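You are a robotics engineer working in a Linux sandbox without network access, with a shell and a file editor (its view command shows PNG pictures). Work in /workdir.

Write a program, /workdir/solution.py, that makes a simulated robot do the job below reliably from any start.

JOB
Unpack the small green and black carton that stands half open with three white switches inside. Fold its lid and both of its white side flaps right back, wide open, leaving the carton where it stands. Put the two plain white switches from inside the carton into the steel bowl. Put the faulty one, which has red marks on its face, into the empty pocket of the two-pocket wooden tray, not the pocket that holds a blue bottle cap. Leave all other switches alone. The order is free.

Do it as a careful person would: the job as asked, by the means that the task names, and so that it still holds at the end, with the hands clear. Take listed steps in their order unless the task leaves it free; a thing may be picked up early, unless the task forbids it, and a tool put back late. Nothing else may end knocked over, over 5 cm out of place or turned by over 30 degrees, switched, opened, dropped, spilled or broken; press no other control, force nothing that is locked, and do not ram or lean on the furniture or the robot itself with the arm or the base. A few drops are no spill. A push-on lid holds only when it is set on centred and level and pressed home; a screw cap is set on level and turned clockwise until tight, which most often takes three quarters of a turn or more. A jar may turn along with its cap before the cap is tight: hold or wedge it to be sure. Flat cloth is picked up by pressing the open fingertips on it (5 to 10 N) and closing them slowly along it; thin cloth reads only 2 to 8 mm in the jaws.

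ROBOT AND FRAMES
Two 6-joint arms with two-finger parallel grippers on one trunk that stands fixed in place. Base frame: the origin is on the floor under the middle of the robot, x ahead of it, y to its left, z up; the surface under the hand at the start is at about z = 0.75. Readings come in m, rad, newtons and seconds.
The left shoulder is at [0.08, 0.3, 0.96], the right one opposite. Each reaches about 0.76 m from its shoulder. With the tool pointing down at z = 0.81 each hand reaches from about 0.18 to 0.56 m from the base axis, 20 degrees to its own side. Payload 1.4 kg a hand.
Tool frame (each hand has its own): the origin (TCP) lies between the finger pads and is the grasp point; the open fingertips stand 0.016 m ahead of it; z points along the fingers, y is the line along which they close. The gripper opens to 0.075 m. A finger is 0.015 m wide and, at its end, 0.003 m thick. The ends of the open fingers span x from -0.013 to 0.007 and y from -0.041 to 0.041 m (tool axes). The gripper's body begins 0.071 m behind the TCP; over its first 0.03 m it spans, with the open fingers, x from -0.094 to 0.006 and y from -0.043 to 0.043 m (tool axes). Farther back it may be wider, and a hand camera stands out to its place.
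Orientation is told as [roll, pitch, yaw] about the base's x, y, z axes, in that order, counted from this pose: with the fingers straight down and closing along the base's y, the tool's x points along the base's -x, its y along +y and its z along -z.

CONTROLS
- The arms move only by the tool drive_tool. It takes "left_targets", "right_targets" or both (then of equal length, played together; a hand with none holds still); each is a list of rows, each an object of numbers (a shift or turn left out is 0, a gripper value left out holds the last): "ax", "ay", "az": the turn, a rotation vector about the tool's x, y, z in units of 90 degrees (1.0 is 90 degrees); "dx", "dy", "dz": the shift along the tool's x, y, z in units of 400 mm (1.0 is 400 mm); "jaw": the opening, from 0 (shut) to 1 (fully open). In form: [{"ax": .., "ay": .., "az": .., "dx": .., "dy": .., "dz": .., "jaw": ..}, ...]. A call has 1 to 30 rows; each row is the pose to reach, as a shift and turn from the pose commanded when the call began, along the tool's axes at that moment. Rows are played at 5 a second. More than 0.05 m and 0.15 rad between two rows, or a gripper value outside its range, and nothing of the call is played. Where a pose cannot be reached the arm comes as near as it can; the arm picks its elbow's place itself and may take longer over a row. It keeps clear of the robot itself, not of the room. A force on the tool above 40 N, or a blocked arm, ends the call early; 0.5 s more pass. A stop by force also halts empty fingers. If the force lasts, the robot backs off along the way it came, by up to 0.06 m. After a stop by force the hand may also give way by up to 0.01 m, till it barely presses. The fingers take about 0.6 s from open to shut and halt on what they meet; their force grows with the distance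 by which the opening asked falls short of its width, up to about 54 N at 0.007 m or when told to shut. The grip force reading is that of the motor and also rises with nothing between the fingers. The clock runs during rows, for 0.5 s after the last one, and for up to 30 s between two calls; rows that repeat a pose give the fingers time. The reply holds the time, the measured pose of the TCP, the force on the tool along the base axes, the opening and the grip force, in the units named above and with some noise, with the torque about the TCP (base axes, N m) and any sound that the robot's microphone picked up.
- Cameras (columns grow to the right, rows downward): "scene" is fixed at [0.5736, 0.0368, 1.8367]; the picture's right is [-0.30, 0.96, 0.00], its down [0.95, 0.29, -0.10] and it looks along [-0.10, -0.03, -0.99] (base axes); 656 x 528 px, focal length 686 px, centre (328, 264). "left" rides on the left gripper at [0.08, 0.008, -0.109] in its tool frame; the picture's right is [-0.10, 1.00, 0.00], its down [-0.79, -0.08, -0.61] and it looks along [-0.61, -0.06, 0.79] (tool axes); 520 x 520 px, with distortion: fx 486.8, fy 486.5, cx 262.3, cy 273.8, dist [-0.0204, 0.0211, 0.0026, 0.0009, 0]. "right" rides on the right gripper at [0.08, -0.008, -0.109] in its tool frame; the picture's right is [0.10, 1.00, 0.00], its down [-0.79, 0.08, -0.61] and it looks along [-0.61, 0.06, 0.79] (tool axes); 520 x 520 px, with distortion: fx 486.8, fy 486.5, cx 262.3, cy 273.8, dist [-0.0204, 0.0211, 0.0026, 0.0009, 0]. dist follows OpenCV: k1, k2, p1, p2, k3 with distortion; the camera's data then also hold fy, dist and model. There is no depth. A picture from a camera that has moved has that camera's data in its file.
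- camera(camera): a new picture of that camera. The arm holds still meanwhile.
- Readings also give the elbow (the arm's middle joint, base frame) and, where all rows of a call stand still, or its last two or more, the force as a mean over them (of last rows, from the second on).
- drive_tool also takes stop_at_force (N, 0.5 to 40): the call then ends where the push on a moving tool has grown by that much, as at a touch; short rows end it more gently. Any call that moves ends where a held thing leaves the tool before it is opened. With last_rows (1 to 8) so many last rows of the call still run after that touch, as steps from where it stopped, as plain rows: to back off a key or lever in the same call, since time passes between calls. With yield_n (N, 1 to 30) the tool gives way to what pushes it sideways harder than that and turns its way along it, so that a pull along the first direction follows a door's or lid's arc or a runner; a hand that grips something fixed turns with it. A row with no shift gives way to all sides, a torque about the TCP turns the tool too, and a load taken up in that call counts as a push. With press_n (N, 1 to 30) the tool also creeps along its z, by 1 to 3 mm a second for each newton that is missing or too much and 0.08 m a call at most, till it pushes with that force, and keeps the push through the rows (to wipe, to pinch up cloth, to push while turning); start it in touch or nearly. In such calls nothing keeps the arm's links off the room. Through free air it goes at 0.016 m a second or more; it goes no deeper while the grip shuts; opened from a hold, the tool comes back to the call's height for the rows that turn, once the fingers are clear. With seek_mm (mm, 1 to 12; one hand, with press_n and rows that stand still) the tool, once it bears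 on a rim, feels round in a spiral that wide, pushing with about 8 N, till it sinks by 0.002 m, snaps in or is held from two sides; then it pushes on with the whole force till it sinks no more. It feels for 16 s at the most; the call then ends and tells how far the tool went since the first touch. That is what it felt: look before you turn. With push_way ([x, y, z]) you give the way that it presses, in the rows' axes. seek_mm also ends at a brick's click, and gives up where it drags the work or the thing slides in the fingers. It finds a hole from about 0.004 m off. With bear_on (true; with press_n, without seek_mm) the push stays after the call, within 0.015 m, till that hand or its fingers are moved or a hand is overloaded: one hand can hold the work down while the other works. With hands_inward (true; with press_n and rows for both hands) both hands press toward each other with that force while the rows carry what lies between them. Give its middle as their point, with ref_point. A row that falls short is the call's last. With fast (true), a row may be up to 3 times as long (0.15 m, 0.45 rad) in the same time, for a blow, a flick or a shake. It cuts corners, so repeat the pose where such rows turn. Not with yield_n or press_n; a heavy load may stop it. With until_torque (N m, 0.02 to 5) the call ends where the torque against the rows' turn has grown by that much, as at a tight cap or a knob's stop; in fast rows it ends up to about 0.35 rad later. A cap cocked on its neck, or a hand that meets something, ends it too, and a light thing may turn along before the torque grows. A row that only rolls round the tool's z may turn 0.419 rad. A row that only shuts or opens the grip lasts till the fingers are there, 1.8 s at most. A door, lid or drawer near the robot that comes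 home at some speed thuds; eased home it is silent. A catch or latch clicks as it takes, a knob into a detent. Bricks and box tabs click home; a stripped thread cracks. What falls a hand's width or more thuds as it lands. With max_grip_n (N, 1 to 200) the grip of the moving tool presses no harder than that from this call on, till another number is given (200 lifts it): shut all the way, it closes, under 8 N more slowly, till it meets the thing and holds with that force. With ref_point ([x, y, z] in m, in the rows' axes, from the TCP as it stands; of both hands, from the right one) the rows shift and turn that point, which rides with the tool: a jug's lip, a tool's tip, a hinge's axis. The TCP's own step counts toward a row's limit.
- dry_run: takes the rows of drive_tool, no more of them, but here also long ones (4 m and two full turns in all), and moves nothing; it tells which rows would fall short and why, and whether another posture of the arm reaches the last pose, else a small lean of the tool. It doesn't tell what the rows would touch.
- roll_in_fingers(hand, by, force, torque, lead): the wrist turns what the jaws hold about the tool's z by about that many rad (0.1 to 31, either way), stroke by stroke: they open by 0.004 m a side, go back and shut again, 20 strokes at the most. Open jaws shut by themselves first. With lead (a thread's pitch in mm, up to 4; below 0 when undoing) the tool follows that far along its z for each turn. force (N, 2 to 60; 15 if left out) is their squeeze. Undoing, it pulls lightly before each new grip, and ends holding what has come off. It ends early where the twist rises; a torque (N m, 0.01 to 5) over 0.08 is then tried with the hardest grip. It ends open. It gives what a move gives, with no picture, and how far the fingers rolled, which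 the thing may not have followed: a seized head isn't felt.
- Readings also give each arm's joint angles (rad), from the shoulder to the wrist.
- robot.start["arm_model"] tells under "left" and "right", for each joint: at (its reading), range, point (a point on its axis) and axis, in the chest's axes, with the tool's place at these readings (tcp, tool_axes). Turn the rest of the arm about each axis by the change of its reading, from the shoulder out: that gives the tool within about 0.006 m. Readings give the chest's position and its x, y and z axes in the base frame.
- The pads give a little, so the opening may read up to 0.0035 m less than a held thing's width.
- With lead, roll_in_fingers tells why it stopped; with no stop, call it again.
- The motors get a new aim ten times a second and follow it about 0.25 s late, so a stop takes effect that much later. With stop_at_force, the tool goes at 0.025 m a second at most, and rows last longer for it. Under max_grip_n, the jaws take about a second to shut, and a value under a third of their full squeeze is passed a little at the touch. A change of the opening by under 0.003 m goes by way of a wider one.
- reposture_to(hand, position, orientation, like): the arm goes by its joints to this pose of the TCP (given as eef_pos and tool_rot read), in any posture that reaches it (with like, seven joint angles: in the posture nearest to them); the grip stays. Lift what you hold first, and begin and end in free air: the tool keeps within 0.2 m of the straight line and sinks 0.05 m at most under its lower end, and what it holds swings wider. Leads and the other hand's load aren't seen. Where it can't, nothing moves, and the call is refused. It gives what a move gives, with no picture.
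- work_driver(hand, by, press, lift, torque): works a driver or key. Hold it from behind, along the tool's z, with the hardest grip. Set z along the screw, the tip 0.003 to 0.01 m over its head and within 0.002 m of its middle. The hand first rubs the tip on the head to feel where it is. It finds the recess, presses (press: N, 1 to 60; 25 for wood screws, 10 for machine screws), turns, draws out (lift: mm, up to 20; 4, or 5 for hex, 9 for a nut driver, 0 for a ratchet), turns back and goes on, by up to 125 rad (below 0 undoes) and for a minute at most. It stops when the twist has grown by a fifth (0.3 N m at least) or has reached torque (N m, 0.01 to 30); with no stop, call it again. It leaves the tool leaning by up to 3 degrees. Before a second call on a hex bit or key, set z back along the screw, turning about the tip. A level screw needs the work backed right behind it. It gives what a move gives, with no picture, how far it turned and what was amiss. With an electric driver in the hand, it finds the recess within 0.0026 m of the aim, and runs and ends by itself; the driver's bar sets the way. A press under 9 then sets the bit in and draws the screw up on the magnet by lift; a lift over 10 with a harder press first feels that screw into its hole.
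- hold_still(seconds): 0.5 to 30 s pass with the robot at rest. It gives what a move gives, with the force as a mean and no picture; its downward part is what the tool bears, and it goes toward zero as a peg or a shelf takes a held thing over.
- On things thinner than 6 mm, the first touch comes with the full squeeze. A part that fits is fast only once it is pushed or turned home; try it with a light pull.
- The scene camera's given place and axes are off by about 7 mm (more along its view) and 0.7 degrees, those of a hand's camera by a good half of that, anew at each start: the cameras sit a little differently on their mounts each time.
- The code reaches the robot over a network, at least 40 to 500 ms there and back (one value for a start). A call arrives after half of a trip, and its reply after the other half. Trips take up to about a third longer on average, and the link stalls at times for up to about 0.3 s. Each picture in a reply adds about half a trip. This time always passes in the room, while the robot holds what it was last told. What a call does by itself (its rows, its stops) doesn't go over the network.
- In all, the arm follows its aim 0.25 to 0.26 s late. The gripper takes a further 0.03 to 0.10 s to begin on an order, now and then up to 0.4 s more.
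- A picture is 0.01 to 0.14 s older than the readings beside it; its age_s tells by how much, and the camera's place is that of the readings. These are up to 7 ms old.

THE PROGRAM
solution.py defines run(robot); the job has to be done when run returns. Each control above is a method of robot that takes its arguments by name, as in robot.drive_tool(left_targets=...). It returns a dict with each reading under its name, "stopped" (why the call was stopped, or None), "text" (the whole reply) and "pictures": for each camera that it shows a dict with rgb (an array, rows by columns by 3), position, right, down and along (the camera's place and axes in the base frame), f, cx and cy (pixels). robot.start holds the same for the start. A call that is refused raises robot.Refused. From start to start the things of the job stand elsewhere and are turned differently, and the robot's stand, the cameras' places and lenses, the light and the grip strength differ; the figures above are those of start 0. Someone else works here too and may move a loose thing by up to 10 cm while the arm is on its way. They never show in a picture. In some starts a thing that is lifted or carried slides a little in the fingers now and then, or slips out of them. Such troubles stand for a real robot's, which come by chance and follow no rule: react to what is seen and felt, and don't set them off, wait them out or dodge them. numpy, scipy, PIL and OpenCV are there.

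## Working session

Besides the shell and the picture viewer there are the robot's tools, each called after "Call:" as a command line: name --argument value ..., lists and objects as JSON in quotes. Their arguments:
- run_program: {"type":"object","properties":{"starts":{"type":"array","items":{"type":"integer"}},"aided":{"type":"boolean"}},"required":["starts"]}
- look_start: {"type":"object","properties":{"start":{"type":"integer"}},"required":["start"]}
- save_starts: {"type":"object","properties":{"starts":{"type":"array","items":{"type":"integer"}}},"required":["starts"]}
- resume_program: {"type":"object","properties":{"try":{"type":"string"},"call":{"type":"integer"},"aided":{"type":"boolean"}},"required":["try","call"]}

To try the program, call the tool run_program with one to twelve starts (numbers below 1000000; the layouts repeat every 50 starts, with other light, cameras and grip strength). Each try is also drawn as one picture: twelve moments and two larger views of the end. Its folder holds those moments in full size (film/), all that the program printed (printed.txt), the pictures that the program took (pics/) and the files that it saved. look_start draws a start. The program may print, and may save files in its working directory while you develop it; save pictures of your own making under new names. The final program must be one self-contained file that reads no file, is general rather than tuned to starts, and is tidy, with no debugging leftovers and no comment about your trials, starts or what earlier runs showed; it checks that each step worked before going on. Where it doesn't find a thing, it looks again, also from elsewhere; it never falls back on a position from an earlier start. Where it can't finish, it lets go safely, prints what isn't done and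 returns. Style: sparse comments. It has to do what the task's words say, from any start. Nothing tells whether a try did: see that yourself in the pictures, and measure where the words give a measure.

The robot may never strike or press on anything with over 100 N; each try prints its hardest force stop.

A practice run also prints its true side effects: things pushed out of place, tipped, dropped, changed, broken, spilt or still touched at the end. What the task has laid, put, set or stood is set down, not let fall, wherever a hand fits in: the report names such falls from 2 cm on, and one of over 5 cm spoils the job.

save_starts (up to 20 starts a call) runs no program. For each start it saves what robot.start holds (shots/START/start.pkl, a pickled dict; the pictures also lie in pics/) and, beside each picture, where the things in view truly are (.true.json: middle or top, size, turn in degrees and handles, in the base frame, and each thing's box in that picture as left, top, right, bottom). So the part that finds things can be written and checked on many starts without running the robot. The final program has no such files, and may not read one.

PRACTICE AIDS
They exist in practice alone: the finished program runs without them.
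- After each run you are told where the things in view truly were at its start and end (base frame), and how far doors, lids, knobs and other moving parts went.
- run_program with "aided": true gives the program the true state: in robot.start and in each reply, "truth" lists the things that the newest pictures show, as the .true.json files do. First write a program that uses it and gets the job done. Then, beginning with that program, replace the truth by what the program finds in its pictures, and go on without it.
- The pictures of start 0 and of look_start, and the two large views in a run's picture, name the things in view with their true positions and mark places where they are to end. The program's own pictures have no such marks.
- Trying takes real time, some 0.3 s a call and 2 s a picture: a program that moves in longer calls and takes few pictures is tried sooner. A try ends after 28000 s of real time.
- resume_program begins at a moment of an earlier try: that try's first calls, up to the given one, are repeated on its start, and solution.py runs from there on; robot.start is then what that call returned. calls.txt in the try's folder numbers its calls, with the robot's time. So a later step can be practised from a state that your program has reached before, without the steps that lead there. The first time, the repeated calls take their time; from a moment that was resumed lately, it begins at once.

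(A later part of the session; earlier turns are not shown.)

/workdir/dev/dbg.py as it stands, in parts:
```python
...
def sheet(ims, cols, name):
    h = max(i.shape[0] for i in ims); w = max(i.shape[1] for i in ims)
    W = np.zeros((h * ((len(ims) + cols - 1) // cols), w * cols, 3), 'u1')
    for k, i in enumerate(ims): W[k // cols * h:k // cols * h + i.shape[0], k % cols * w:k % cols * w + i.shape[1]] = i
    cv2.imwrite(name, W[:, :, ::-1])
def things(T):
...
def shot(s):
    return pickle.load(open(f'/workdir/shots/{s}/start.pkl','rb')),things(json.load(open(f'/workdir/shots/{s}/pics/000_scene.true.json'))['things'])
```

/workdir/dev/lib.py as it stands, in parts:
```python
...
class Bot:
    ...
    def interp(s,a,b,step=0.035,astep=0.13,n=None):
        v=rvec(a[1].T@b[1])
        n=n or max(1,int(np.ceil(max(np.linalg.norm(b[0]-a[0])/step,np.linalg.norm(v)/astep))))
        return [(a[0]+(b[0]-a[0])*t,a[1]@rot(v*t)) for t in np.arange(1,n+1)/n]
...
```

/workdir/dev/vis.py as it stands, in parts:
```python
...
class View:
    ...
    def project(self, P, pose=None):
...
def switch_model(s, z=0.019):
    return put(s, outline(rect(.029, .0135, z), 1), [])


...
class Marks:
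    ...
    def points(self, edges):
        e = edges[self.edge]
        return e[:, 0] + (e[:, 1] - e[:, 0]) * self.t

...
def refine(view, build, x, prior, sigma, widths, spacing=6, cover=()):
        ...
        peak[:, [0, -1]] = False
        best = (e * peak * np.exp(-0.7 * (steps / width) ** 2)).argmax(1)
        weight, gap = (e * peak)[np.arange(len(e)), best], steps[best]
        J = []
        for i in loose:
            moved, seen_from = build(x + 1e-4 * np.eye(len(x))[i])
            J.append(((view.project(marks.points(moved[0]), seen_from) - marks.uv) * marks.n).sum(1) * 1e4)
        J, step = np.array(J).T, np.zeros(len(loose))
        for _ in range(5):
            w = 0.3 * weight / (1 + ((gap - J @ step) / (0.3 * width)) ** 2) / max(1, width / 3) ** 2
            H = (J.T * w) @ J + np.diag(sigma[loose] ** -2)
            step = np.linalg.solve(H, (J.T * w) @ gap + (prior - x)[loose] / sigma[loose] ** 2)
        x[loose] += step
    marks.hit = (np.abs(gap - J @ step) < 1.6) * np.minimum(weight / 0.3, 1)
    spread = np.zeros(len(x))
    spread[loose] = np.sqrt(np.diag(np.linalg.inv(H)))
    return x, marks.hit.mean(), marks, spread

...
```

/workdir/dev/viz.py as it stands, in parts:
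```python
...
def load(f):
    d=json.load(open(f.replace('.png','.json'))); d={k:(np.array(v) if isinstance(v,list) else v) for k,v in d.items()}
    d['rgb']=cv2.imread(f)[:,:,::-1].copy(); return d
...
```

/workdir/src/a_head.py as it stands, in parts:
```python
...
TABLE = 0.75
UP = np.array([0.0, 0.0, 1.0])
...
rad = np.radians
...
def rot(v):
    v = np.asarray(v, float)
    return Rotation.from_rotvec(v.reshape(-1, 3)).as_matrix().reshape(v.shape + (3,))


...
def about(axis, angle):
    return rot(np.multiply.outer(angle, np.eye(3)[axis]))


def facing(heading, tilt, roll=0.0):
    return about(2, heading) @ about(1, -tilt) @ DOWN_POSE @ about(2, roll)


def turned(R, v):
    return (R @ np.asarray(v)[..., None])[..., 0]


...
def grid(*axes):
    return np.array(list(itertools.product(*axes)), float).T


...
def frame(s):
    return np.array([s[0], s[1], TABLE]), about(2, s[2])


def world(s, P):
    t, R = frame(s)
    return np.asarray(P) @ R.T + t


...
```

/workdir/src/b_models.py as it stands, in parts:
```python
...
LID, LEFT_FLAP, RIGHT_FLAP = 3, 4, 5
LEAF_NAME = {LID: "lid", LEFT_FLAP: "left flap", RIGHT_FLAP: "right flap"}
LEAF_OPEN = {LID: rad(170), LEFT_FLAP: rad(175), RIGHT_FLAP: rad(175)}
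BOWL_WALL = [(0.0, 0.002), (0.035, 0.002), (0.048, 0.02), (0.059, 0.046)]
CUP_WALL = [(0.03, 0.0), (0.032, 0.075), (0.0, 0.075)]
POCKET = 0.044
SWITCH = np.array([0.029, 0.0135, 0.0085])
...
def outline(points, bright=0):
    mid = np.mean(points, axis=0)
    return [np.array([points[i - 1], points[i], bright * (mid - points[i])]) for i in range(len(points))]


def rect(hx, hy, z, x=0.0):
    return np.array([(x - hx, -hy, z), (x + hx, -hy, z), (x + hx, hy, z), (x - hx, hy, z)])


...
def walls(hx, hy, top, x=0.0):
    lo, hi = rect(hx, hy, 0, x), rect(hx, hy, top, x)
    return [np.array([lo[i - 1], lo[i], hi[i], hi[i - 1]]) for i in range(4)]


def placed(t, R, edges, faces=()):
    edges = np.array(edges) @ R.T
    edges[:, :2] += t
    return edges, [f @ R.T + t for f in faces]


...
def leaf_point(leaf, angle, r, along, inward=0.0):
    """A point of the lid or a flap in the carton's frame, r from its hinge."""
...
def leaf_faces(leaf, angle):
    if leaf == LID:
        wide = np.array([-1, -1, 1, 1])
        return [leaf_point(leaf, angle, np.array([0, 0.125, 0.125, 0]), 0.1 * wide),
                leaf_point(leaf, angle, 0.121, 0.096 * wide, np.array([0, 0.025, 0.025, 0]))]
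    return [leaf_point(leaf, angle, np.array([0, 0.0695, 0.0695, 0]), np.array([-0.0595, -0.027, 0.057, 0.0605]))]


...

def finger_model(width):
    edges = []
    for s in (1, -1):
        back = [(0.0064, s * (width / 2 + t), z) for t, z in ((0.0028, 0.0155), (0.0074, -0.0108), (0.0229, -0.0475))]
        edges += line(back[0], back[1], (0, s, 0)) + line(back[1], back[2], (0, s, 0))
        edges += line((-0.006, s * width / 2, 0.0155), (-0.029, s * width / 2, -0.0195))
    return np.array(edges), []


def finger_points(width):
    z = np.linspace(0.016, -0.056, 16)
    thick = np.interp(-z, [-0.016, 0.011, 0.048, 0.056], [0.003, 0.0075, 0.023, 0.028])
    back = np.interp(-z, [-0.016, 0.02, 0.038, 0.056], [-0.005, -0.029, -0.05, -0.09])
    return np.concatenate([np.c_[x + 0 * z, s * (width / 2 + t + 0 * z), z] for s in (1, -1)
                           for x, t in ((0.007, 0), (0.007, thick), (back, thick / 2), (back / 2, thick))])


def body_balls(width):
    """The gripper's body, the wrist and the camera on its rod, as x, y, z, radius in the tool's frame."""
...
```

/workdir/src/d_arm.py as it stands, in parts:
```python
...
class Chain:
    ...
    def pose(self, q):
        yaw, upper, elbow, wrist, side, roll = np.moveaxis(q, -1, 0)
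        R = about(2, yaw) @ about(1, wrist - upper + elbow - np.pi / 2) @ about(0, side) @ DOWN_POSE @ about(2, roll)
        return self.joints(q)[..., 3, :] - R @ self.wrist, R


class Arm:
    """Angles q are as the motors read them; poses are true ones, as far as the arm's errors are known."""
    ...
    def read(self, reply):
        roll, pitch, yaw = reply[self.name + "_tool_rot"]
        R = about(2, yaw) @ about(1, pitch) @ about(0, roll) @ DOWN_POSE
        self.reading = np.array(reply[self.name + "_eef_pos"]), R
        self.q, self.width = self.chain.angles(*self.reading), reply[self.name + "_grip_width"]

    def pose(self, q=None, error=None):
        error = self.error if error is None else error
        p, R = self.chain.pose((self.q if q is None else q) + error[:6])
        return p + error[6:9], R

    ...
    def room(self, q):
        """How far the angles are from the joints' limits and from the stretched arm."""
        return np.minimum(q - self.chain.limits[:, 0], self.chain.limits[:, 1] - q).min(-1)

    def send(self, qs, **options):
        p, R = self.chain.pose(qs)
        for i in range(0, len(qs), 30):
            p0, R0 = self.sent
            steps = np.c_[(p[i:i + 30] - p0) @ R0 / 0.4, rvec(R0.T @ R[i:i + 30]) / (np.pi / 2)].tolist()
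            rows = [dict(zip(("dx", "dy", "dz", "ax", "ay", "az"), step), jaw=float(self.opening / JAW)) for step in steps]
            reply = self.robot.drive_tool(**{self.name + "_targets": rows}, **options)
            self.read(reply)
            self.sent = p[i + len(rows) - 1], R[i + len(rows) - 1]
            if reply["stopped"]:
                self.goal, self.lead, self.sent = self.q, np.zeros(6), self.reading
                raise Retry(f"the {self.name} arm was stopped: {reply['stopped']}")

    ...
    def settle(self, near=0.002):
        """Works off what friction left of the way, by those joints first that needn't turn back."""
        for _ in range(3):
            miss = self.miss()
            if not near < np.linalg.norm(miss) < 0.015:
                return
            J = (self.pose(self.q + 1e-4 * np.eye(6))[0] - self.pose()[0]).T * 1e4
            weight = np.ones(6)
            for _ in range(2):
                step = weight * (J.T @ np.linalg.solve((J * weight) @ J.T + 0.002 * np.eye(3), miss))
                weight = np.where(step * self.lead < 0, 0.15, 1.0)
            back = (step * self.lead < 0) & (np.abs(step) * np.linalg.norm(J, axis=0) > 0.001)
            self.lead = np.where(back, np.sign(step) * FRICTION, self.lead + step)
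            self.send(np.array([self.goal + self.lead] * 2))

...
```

View /workdir/view/a.png

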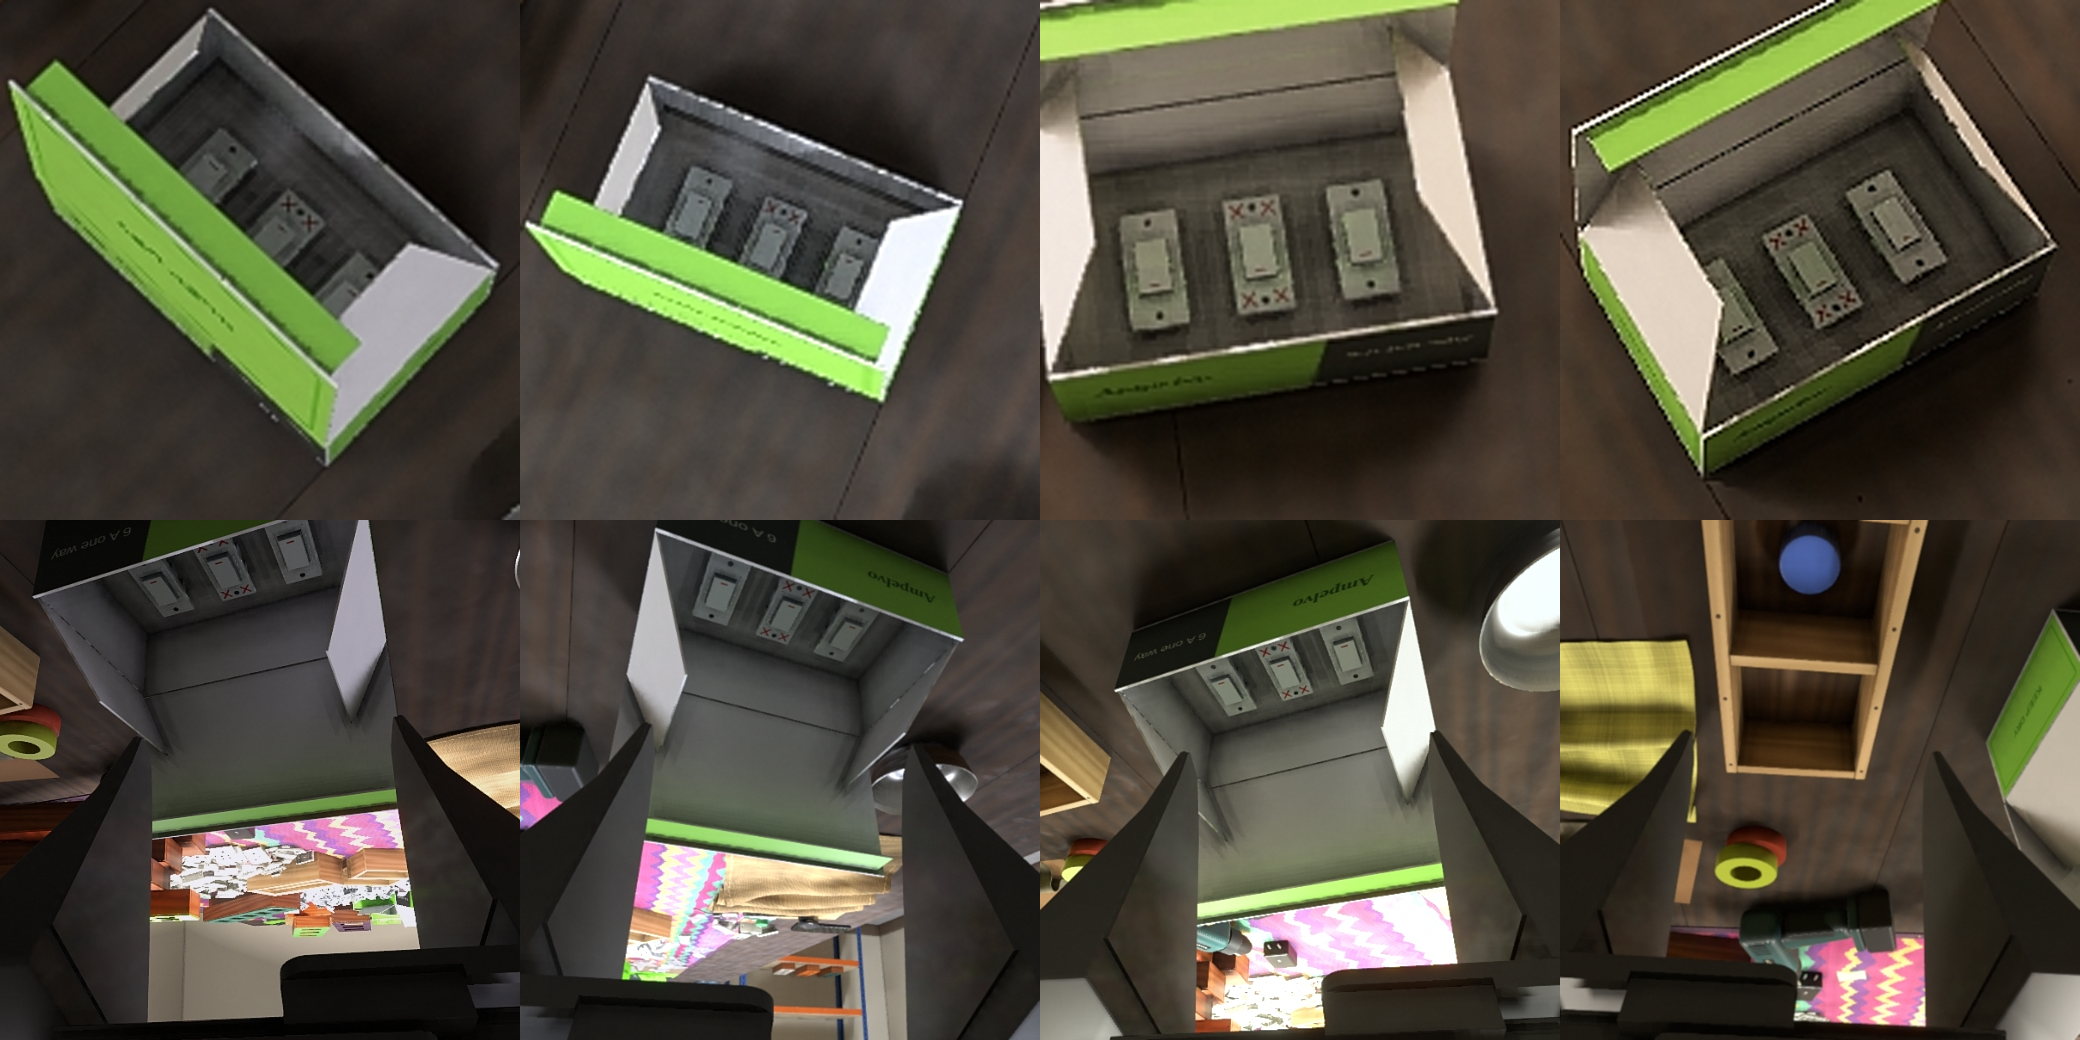

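```bash
cd /workdir && python3 - <<'E'
s=open('src/d_arm.py').read()
s=s.replace("""        for _ in range(3):
            miss = self.miss()""","""        for _ in range(5):
            miss = self.miss()""")
s=s.replace('''    def send(self''','''    def raised(self, q, height):
        """The hand higher up, and tilted so much more that it stays within reach."""
        p, R = self.pose(q)
        height = np.asarray(height)[..., None]
        across = np.stack([np.sin(q[..., 0]), -np.cos(q[..., 0]), 0 * q[..., 0]], -1)
        return self.angles(p + height * UP, rot(1.3 * height * across) @ R)

    def send(self''')
open('src/d_arm.py','w').write(s)
s=open('src/b_models.py').read()
s=s.replace('''def finger_model(width):''','''def switch_model(s):
    """s holds x, y, yaw, the height of what it lies on, and half its width and height as it lies."""
    top = s[3] + 2 * s[5]
    rocker = outline(rect(0.0125, 0.0075, top + 0.003), 1) if s[4] > s[5] else []
    return placed(*frame(s), outline(rect(SWITCH[0], s[4], top), 1) + rocker)


def finger_model(width):''')
s=s.replace('''def finger_points(width):
    z =''','''def finger_balls(width):
    z =''')
s=s.replace("np.c_[x + 0 * z, s * (width / 2 + t + 0 * z), z] for","np.c_[x + 0 * z, s * (width / 2 + t + 0 * z), z, 0 * z] for")
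open('src/b_models.py','w').write(s)
E
cat > src/e_plan.py <<'E'
# ---------------------------------------------------------------- planning

FAR = 0.03
TIP = np.array([0.001, 0.0, 0.016])
GRASP_OPENING = 0.0085
RELEASE_OPENING = 0.004


class Room:
    """Obstacles: flat plates with half their thickness, and round things by their profile."""

    def __init__(self, plates, rounds=(), floor=TABLE):
        self.plates, self.rounds, self.floor = list(plates), list(rounds), floor
        planes = []
        for q, half in self.plates:
            n = np.cross(q[2] - q[0], q[3] - q[1])
            normals = np.r_[np.cross(np.roll(q, -1, 0) - q, n), [n]]
            normals /= np.linalg.norm(normals, axis=1)[:, None]
            planes.append(np.c_[normals, (normals * q[[0, 1, 2, 3, 0]]).sum(1)])
        self.planes = np.float32(planes)

    def distance(self, P, reach):
        out = np.full(len(P), reach, np.float32)
        x, y, z = np.float32(P.T).copy()

        def near(lo, hi):
            lo, hi = lo - reach, hi + reach
            return np.flatnonzero((z < hi[2]) & (x > lo[0]) & (x < hi[0]) & (y > lo[1]) & (y < hi[1]))

        for (q, half), planes in zip(self.plates, self.planes):
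            k = near(q.min(0) - half, q.max(0) + half)
            d = planes[:, :3] @ [x[k], y[k], z[k]] - planes[:, 3:]
            beside, off = d[:4].max(0), np.abs(d[4]) - half
            gap = np.hypot(np.maximum(beside, 0), np.maximum(off, 0)) + np.minimum(np.maximum(beside, off), 0)
            out[k] = np.minimum(out[k], gap)
        for s, profile in self.rounds:
            wide, top = np.max(profile, axis=0)
            k = near(np.r_[s[:2] - wide, 0], np.r_[s[:2] + wide, TABLE + top])
            r, h = np.hypot(x[k] - s[0], y[k] - s[1]), z[k] - TABLE
            for (r0, h0), (r1, h1) in zip(profile, profile[1:]):
                t = np.clip(((r - r0) * (r1 - r0) + (h - h0) * (h1 - h0)) / ((r1 - r0) ** 2 + (h1 - h0) ** 2), 0, 1)
                out[k] = np.minimum(out[k], np.hypot(r - r0 - t * (r1 - r0), h - h0 - t * (h1 - h0)))
        return out

    def clearance(self, p, R, balls):
        P = p[..., None, :] + balls[:, :3] @ np.swapaxes(R, -1, -2)
        gap = self.distance(P.reshape(-1, 3), FAR + balls[:, 3].max()).reshape(P.shape[:-1])
        gap = np.minimum(gap, np.where(balls[:, 3] > 0, P[..., 2] - self.floor, FAR))
        return np.minimum((gap - balls[:, 3]).min(-1), FAR)

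    def hand_clearance(self, p, R, width):
        """The gripper's body is given less credit, as its shape is known only roughly."""
        return np.minimum(self.clearance(p, R, finger_balls(width)), self.clearance(p, R, body_balls(width)) - 0.001)


def switch_plate(s):
    return world(s, rect(SWITCH[0], s[4], s[3] + s[5])), s[5]


def switch_balls(half):
    P = grid(np.linspace(-1, 1, 7), [-1, 0, 1], [-1, 1]).T * half
    return np.c_[P, np.zeros(len(P))]


def strain(arm, q):
    """A nearly stretched arm is imprecise."""
    return np.where(arm.room(q) > 0.08, (np.maximum(rad(36) - q[..., 2], 0) / rad(5)) ** 2, np.inf)


def cheapest(cost, clearance, wanted=0.01, least=0.0):
    """The candidate with the lowest cost once its lack of clearance is added: that sum, its index, its clearance."""
    best = (np.inf, None, None)
    order = np.argsort(cost)[:min(np.isfinite(cost).sum(), 6000)]
    for k in np.split(order, range(200, len(order), 200)):
        if len(k) == 0 or cost[k[0]] >= best[0]:
            break
        gap = clearance(k)
        total = np.where(gap > least, cost[k] + (np.maximum(wanted - gap, 0) / 0.002) ** 2, np.inf)
        if total.min() < best[0]:
            best = total.min(), k[total.argmin()], gap[total.argmin()]
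    return best


def heading_to(arm, P):
    return np.arctan2(P[1] - arm.chain.base[1], P[0] - arm.chain.base[0])


def easy_tilt(arm, P):
    """The least tilt at which the arm reaches the place with ease."""
    tilts = rad(np.arange(0, 90, 2))
    q = arm.angles(np.array([P[0], P[1], TABLE + 0.02]), facing(heading_to(arm, P), tilts))
    return tilts[np.argmin(strain(arm, q) + tilts * 20)]


class Plan:
    def __init__(self, arm, cost, gap, q):
        self.arm, self.cost, self.gap, self.q = arm, cost, gap, q


def plan_grasp(arm, room, s, ideal_tilt):
    tilt, lean, twist, along, flip = grid(rad(np.arange(4, 66, 3)), rad(np.arange(-15, 16, 5)), rad([-14, -7, 0, 7, 14]),
                                          np.arange(-0.018, 0.019, 0.003), [0, np.pi])
    width = 2 * (s[4] + GRASP_OPENING)
    R = about(2, s[2] + flip + twist) @ about(0, lean) @ facing(0.0, tilt)
    low = 0.005 + np.abs(np.sin(lean)) * width / 2 + 0.006 * np.sin(tilt)
    q = arm.angles(world(s, np.c_[along, 0 * along, s[3] + low]) - R @ TIP, R)
    middle = along * np.cos(flip) - 0.008 * np.tan(tilt)
    cost = (lean / rad(6)) ** 2 + (twist / rad(6)) ** 2 + (middle / 0.007) ** 2 + ((tilt - ideal_tilt) / rad(8)) ** 2
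    swept = np.abs(np.sin(twist)) * 0.012

    def clearance(k):
        gap = room.hand_clearance(*arm.pose(arm.raised(q[k, None], [0, 0.025, 0.06])), width).min(1)
        return np.minimum(gap, GRASP_OPENING - swept[k])

    total, k, gap = cheapest(cost + strain(arm, q), clearance, wanted=0.008)
    return None if k is None else Plan(arm, total, gap, q[k])


class Hold:
    """Where a gripped switch sits in the tool's frame."""

    def __init__(self, s, p, R, faulty):
        self.half, self.faulty = np.array([SWITCH[0], s[4], s[5]]), faulty
        self.p = R.T @ (world(s, [0, 0, s[3] + s[5]]) - p) * [1, 0, 1]
        up = R[2] * [1, 0, 1] / np.hypot(R[2, 0], R[2, 2])
        self.R = np.c_[np.cross([0, 1, 0], up), [0, 1, 0], up]
        self.balls = switch_balls(self.half)
        self.balls[:, :3] = self.balls[:, :3] @ self.R.T + self.p


def plan_place(arm, room, hold, spots, ground):
    """spots are rows of x, y, yaw and a cost; ground gives the height of what lies under points."""
    n, pitch, bank = grid(range(len(spots)), rad([-36, -24, -16, -8, 0, 8, 16, 24]), rad([-45, -33, -22, -11, 0, 11, 22, 33, 45]))
    x, y, yaw, cost = spots[n.astype(int)].T
    lying = about(2, yaw) @ about(1, pitch) @ about(0, bank)
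    corners = grid([-1, 1], [-1, 1], [-1]).T * hold.half @ np.swapaxes(lying, 1, 2)
    z = (ground(corners[..., :2] + np.c_[x, y][:, None]) - corners[..., 2]).max(1)
    R = lying @ hold.R.T
    q = arm.angles(np.c_[x, y, z] - R @ hold.p, R)
    cost = cost + (pitch / rad(12)) ** 2 + (bank / rad(12)) ** 2 + ((z - z.min()) / 0.006) ** 2
    plates = Room(room.plates)

    def clearance(k):
        p, R = arm.pose(arm.raised(q[k, None], [0, 0.02, 0.045, 0.07]))
        hand = room.hand_clearance(p, R, 2 * (hold.half[1] + RELEASE_OPENING))
        return np.minimum(hand, plates.clearance(p, R, hold.balls)).min(1)

    total, k, gap = cheapest(cost + strain(arm, q), clearance, wanted=0.009, least=-0.001)
    if k is None:
        return None
    plan = Plan(arm, total, gap, q[k])
    plan.lie = np.array([x[k], y[k], yaw[k], z[k] - hold.half[2] - TABLE, *hold.half[1:]])
    plan.info = np.degrees([pitch[k], bank[k]])
    return plan


def spots_around(P, heading, along, aside, weight):
    dx, dy, yaw = grid(along, aside, heading + rad(np.arange(-72, 73, 12)))
    c, s = np.cos(yaw), np.sin(yaw)
    return np.c_[P[0] + c * dx - s * dy, P[1] + s * dx + c * dy, yaw, weight(dx, dy)]


def plan_push(arm, room, carton, leaf, beyond):
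    """Shut fingers enter beside the leaf and carry it round its hinge; room holds all but the leaf."""
    places, radii = ([-0.06, -0.03, 0.0, 0.03, 0.06], [0.05, 0.07]) if leaf == LID else ([-0.01, 0.01, 0.03], [0.05])
    heading, tilt, roll, along, r = grid(rad(np.arange(-45, 46, 15)), rad(np.arange(15, 66, 5)), rad(np.arange(-90, 91, 30)),
                                         places, radii)
    R = facing(heading_to(arm, carton) + heading, tilt, roll)[:, None]
    angles = np.r_[carton[leaf], np.linspace(carton[leaf], LEAF_OPEN[leaf], 9)]
    inward = np.r_[0.035, np.full(7, 0.001), 0.001 - beyond / 2, 0.001 - beyond]
    P = world(carton, leaf_point(leaf, angles, r[:, None], along[:, None], inward))
    way = world(carton, leaf_point(leaf, angles, 0, 0)) - world(carton, leaf_point(leaf, angles, 0, 0, 1.0))
    corners = grid([-0.006, 0.006], [-0.003, 0.003], [0]).T
    ahead = (turned(np.swapaxes(R, -1, -2), way) @ corners.T).max(-1)
    q = arm.angles(P - ahead[..., None] * way - R @ TIP, R)
    cost = strain(arm, q).max(1) + (roll / rad(60)) ** 2 + (heading / rad(30)) ** 2 + ((r - 0.07) / 0.015) ** 2
    leaves = [Room((world(carton, f), 0.001) for f in leaf_faces(leaf, a)) for a in angles]
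    shank = np.array([b for b in finger_balls(0) if b[2] < -0.015])

    def clearance(k):
        p, R = arm.pose(np.concatenate([arm.raised(q[k, :1], [0.03, 0.06]), q[k, ::3]], 1))
        gap = np.minimum(room.hand_clearance(p, R, 0).min(1) - 0.004, leaves[0].hand_clearance(p[:, :3], R[:, :3], 0).min(1))
        for i in (1, 2, 3):
            gap = np.minimum(gap, leaves[3 * i].clearance(p[:, i + 2], R[:, i + 2], body_balls(0)) + 0.005)
        return np.minimum(gap, leaves[-1].clearance(p[:, -1], R[:, -1], shank))

    total, k, gap = cheapest(cost, clearance, wanted=0.012)
    return None if k is None else Plan(arm, total, gap, q[k])


E
cat > dev/t6.py <<'E'
import sys,time,glob; sys.path.insert(0,'dev')
from dbg import *
for f in sorted(glob.glob('src/[a-e]_*.py')): exec(open(f).read())
class Rb: pass
def mkroom(T,sw=(),without=None,floor=TABLE):
    c=T['carton']
    pl=[(world(c,f),.001) for f in walls(.0615,.099,.065)+[f for l in LEAF_NAME if l!=without for f in leaf_faces(l,c[l])]]
    pl+=[(world(T['tray'],f),.0045) for f in walls(.0905,.047,.055)]+[(world(T['tray'],walls(0,.047,.052)[1]),.003)]
    return Room(pl+[switch_plate(s) for s in sw],[(T['bowl'],BOWL_WALL),(T['cup'],CUP_WALL)],floor)
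def desc(p,q=None):
    if p is None: return 'NONE'
    q=p.q if p.q.ndim==1 else p.q[-1]; R=p.arm.pose(q)[1]
    return f"{p.arm.name[0]} c{p.cost:.0f} g{p.gap*1e3:.1f} t{np.degrees(np.arccos(-R[2,2])):.0f} e{np.degrees(q[2]):.0f}"+(f" pb{p.info.round().astype(int)} z{p.lie[3]*1e3:.0f}" if hasattr(p,'info') else '')
if __name__=='__main__':
  mode=sys.argv[1]
  for s in map(int,sys.argv[2:]):
    d,T=shot(s); rb=Rb(); rb.start=d; L,Rr=Arm(rb,'left'),Arm(rb,'right'); c=T['carton']; t0=time.time()
    T.setdefault('cup',np.r_[c[:2]+[-.12,.23],0]); T.setdefault('tray',np.r_[c[:2]+[-.04,-.26],0]); T['tray'][2]=0
    o=[f'{s} {c[:2].round(2)} b{(T["bowl"]-c[:3])[:2].round(2)}']
    for leaf,arms in ((LEFT_FLAP,[L]),(RIGHT_FLAP,[Rr]),(LID,[L,Rr])):
        if 'p' in mode: o+=[desc(plan_push(a,mkroom(T,without=leaf),c,leaf,.002)) for a in arms]
        c[leaf]=LEAF_OPEN[leaf]
    sw=[np.array([c[0],c[1]+y,0,.002,.0135,.0085]) for y in (.05,0,-.05)]
    if 'g' in mode:
        o+=[desc(plan_grasp(a,mkroom(T,[w for j,w in enumerate(sw) if j!=i and j>=k]),sw[i],rad(30))) for a,i,k in ((L,0,0),(Rr,0,0),(Rr,1,1),(L,2,2),(Rr,2,2))]
    if 't' in mode:
        g=plan_grasp(Rr,mkroom(T,sw[2:]),sw[1],rad(25)); h=Hold(sw[1],*Rr.pose(g.q),True); P=world(T['tray'],[POCKET,0,0])
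        o+=[desc(g),desc(plan_place(Rr,mkroom(T),h,spots_around(P,0,np.arange(-.008,.009,.002),[-.002,0,.002],lambda a,b:0*a),lambda P:0*P[...,0]+.755))]
    if 'b' in mode:
      for fl in (175,105):
        c[LEFT_FLAP]=rad(fl)
        B=T['bowl']; tl=np.clip(easy_tilt(L,B),rad(25),rad(48)); g=plan_grasp(L,mkroom(T,sw[1:]),sw[0],tl) 
        if g is None: w=np.array([c[0]-.113,c[1]+.03,0,0,.0135,.0085]); g=plan_grasp(L,mkroom(T),w,tl); h=Hold(w,*L.pose(g.q),False)
        else: h=Hold(sw[0],*L.pose(g.q),False)
        gr=lambda P:TABLE+np.interp(np.linalg.norm(P-B[:2],axis=-1),*np.array(BOWL_WALL).T,right=.1)
        p1=plan_place(L,mkroom(T),h,spots_around(B,heading_to(L,B),[-.006,0,.006,.012],[-.018,-.012,.012,.018],lambda a,b:((abs(b)-.018)/.003)**2),gr)
        o+=[f'F{fl}',desc(p1)]
        if p1: o+=[desc(plan_place(L,mkroom(T,[p1.lie]),h,spots_around(B,heading_to(L,B),[-.006,0,.006,.012],np.arange(-.028,.029,.004),lambda a,b:0*a),gr))]
    print(*o,f'{time.time()-t0:.0f}s',sep=' | ',flush=True)
E
python3 dev/t6.py p 0 1 3 8 21; python3 dev/t6.py gt 0 1 3 8 21 6;  python3 dev/t6.py b 0 3 8 21 9 39 6 23 44
```

```text
0 [0.51 0.02] b[0.12 0.27] | l c3 g14.4 t20 e84 | r c3 g13.8 t45 e104 | l c0 g12.0 t55 e54 | r c0 g11.9 t55 e37 | 1s
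1 [ 0.53 -0.07] b[0.12 0.31] | l c3 g12.2 t60 e108 | r c2 g12.3 t40 e101 | l c1 g11.6 t55 e40 | r c0 g12.1 t55 e51 | 1s
3 [ 0.63 -0.07] b[0.03 0.24] | l c3 g13.6 t65 e86 | r c2 g12.4 t50 e85 | l c7 g8.8 t65 e30 | r c1 g11.8 t60 e40 | 0s
8 [ 0.63 -0.02] b[0.15 0.23] | l c2 g11.4 t45 e71 | r c2 g12.1 t65 e98 | l c3 g10.4 t65 e30 | r c2 g11.5 t65 e34 | 0s
21 [0.51 0.03] b[0.01 0.2 ] | l c3 g14.7 t20 e86 | r c3 g12.7 t50 e108 | l c0 g12.0 t55 e50 | r c0 g11.2 t55 e42 | 0s
0 [0.51 0.02] b[0.12 0.27] | l c1 g8.0 t31 e70 | r c1 g8.0 t31 e43 | r c0 g8.5 t31 e54 | l c1 g8.0 t31 e54 | r c1 g8.0 t31 e62 | r c0 g8.5 t25 e43 | NONE | 1s
1 [ 0.53 -0.07] b[0.12 0.31] | l c1 g8.0 t31 e36 | r c1 g8.0 t31 e61 | r c0 g8.5 t31 e68 | l c5 g7.2 t41 e35 | r c1 g8.0 t31 e73 | r c0 g8.5 t25 e59 | NONE | 1s
3 [ 0.63 -0.07] b[0.03 0.24] | l c28 g1.1 t49 e21 | r c4 g7.0 t38 e35 | r c1 g8.5 t37 e37 | l c56 g0.8 t53 e16 | r c1 g6.7 t34 e38 | r c2 g8.0 t34 e35 | NONE | 2s
8 [ 0.63 -0.02] b[0.15 0.23] | l c9 g4.9 t43 e29 | r c9 g5.7 t46 e30 | r c2 g7.8 t40 e35 | l c19 g5.6 t48 e29 | r c3 g5.7 t37 e33 | r c4 g7.8 t40 e35 | NONE | 1s
21 [0.51 0.03] b[0.01 0.2 ] | l c1 g8.0 t31 e73 | r c1 g8.0 t31 e36 | r c0 g8.5 t31 e49 | l c1 g8.0 t31 e58 | r c1 g8.0 t31 e58 | r c0 g8.5 t25 e37 | NONE | 1s
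6 [0.61 0.03] b[0.14 0.21] | l c1 g6.7 t34 e36 | r c16 g4.5 t47 e26 | r c5 g6.9 t43 e30 | l c4 g7.0 t40 e35 | r c7 g4.6 t40 e32 | r c7 g7.0 t41 e32 | NONE | 1s
0 [0.51 0.02] b[0.12 0.27] | F175 | l c2 g9.1 t27 e38 pb[ 0 11] z12 | l c11 g5.5 t25 e36 pb[0 0] z19 | F105 | l c2 g9.1 t27 e38 pb[ 0 11] z12 | l c11 g5.5 t25 e36 pb[0 0] z19 | 2s
3 [ 0.63 -0.07] b[0.03 0.24] | F175 | l c2 g8.5 t50 e60 pb[ 0 11] z12 | l c12 g4.9 t57 e64 pb[-8  0] z18 | F105 | l c2 g8.5 t50 e60 pb[ 0 11] z12 | l c12 g4.9 t57 e64 pb[-8  0] z18 | 2s
8 [ 0.63 -0.02] b[0.15 0.23] | F175 | l c30 g0.0 t62 e33 pb[-8 33] z14 | l c52 g-0.4 t54 e29 pb[ 0 33] z29 | F105 | l c30 g0.0 t62 e33 pb[-8 33] z14 | l c52 g-0.4 t54 e29 pb[ 0 33] z29 | 3s
21 [0.51 0.03] b[0.01 0.2 ] | F175 | l c2 g7.5 t25 e79 pb[0 0] z13 | l c24 g0.2 t25 e84 pb[0 0] z15 | F105 | l c2 g9.1 t27 e67 pb[ 0 11] z12 | l c13 g3.1 t25 e70 pb[0 0] z15 | 3s
9 [ 0.56 -0.02] b[0.1  0.18] | F175 | l c3 g8.7 t39 e41 pb[-8  0] z15 | l c19 g3.5 t40 e46 pb[ -8 -11] z21 | F105 | l c3 g8.7 t39 e38 pb[-8  0] z15 | l c14 g6.1 t47 e46 pb[-16   0] z21 | 2s
39 [0.58 0.03] b[0.02 0.2 ] | F175 | l c2 g7.5 t28 e42 pb[0 0] z13 | l c24 g0.1 t28 e45 pb[0 0] z15 | F105 | l c2 g9.1 t30 e47 pb[ 0 11] z12 | l c11 g5.6 t30 e58 pb[  0 -11] z18 | 2s
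6 [0.61 0.03] b[0.14 0.21] | F175 | l c12 g10.6 t52 e25 pb[-8 11] z20 | l c19 g5.1 t60 e40 pb[-16 -11] z24 | F105 | l c12 g10.6 t52 e25 pb[-8 11] z20 | l c19 g5.1 t60 e40 pb[-16 -11] z24 | 3s
23 [ 0.62 -0.02] b[0.14 0.2 ] | F175 | l c15 g11.2 t55 e22 pb[-8 11] z20 | l c30 g2.2 t62 e30 pb[-16   0] z26 | F105 | l c15 g11.2 t55 e22 pb[ -8 -11] z20 | l c27 g0.8 t57 e27 pb[ -8 -22] z13 | 3s
44 [ 0.55 -0.07] b[0.09 0.19] | F175 | l c2 g9.1 t36 e36 pb[ 0 11] z12 | l c19 g2.5 t42 e38 pb[-8  0] z18 | F105 | l c2 g9.1 t36 e36 pb[ 0 11] z12 | l c11 g5.6 t34 e39 pb[0 0] z19 | 2s<string>:18: RuntimeWarning: invalid value encountered in divide
<string>:18: RuntimeWarning: invalid value encountered in divide
<string>:18: RuntimeWarning: invalid value encountered in divide
```

```bash
cd /workdir && sed -i 's/walls(0,.047,.052)\[1\]/walls(0,.047,.052)[0]/' dev/t6.py && python3 dev/t6.py t 0 1 3 8 21 6 && cat > /tmp/c5.py <<'E'
import sys,glob; sys.path.insert(0,'dev')
from dbg import *
for f in sorted(glob.glob('src/[a-d]_*.py')): exec(open(f).read())
ims=[]
for s in (3,8,21,1):
    L=[l for l in pickle.load(open(f'runs/008_start{s}/log.pkl','rb')) if l[0]=='cam']
    V=View(L[4][3]); T=things(L[4][4])
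    for k in ('bowl','cup'):
        u,v=V.project(world(T[k],[0,0,0.04])).astype(int)
        ims.append(cv2.resize(cv2.getRectSubPix(V.rgb,(130,130),(int(u),int(v))),(390,390),interpolation=cv2.INTER_CUBIC))
for s,i in ((3,8),(21,8),(21,9),(1,8)):
    L=[l for l in pickle.load(open(f'runs/008_start{s}/log.pkl','rb')) if l[0]=='cam']
    ims.append(L[i][3]['rgb'][:390,65:455])
sheet(ims,4,'view/a.png')
E
python3 /tmp/c5.py
```

```text
0 [0.51 0.02] b[0.12 0.27] | r c0 g8.5 t25 e43 | r c1 g7.3 t25 e85 pb[0 0] z5 | 0s
1 [ 0.53 -0.07] b[0.12 0.31] | r c0 g8.5 t25 e59 | r c1 g7.3 t25 e81 pb[0 0] z5 | 0s
3 [ 0.63 -0.07] b[0.03 0.24] | r c2 g8.0 t34 e35 | r c1 g9.1 t26 e38 pb[8 0] z9 | 0s
8 [ 0.63 -0.02] b[0.15 0.23] | r c4 g7.8 t40 e35 | r c1 g8.2 t32 e54 pb[8 0] z9 | 0s
21 [0.51 0.03] b[0.01 0.2 ] | r c0 g8.5 t25 e37 | r c1 g7.3 t25 e86 pb[0 0] z5 | 0s
6 [0.61 0.03] b[0.14 0.21] | r c7 g7.0 t41 e32 | r c1 g9.3 t32 e58 pb[8 0] z9 | 0s
```

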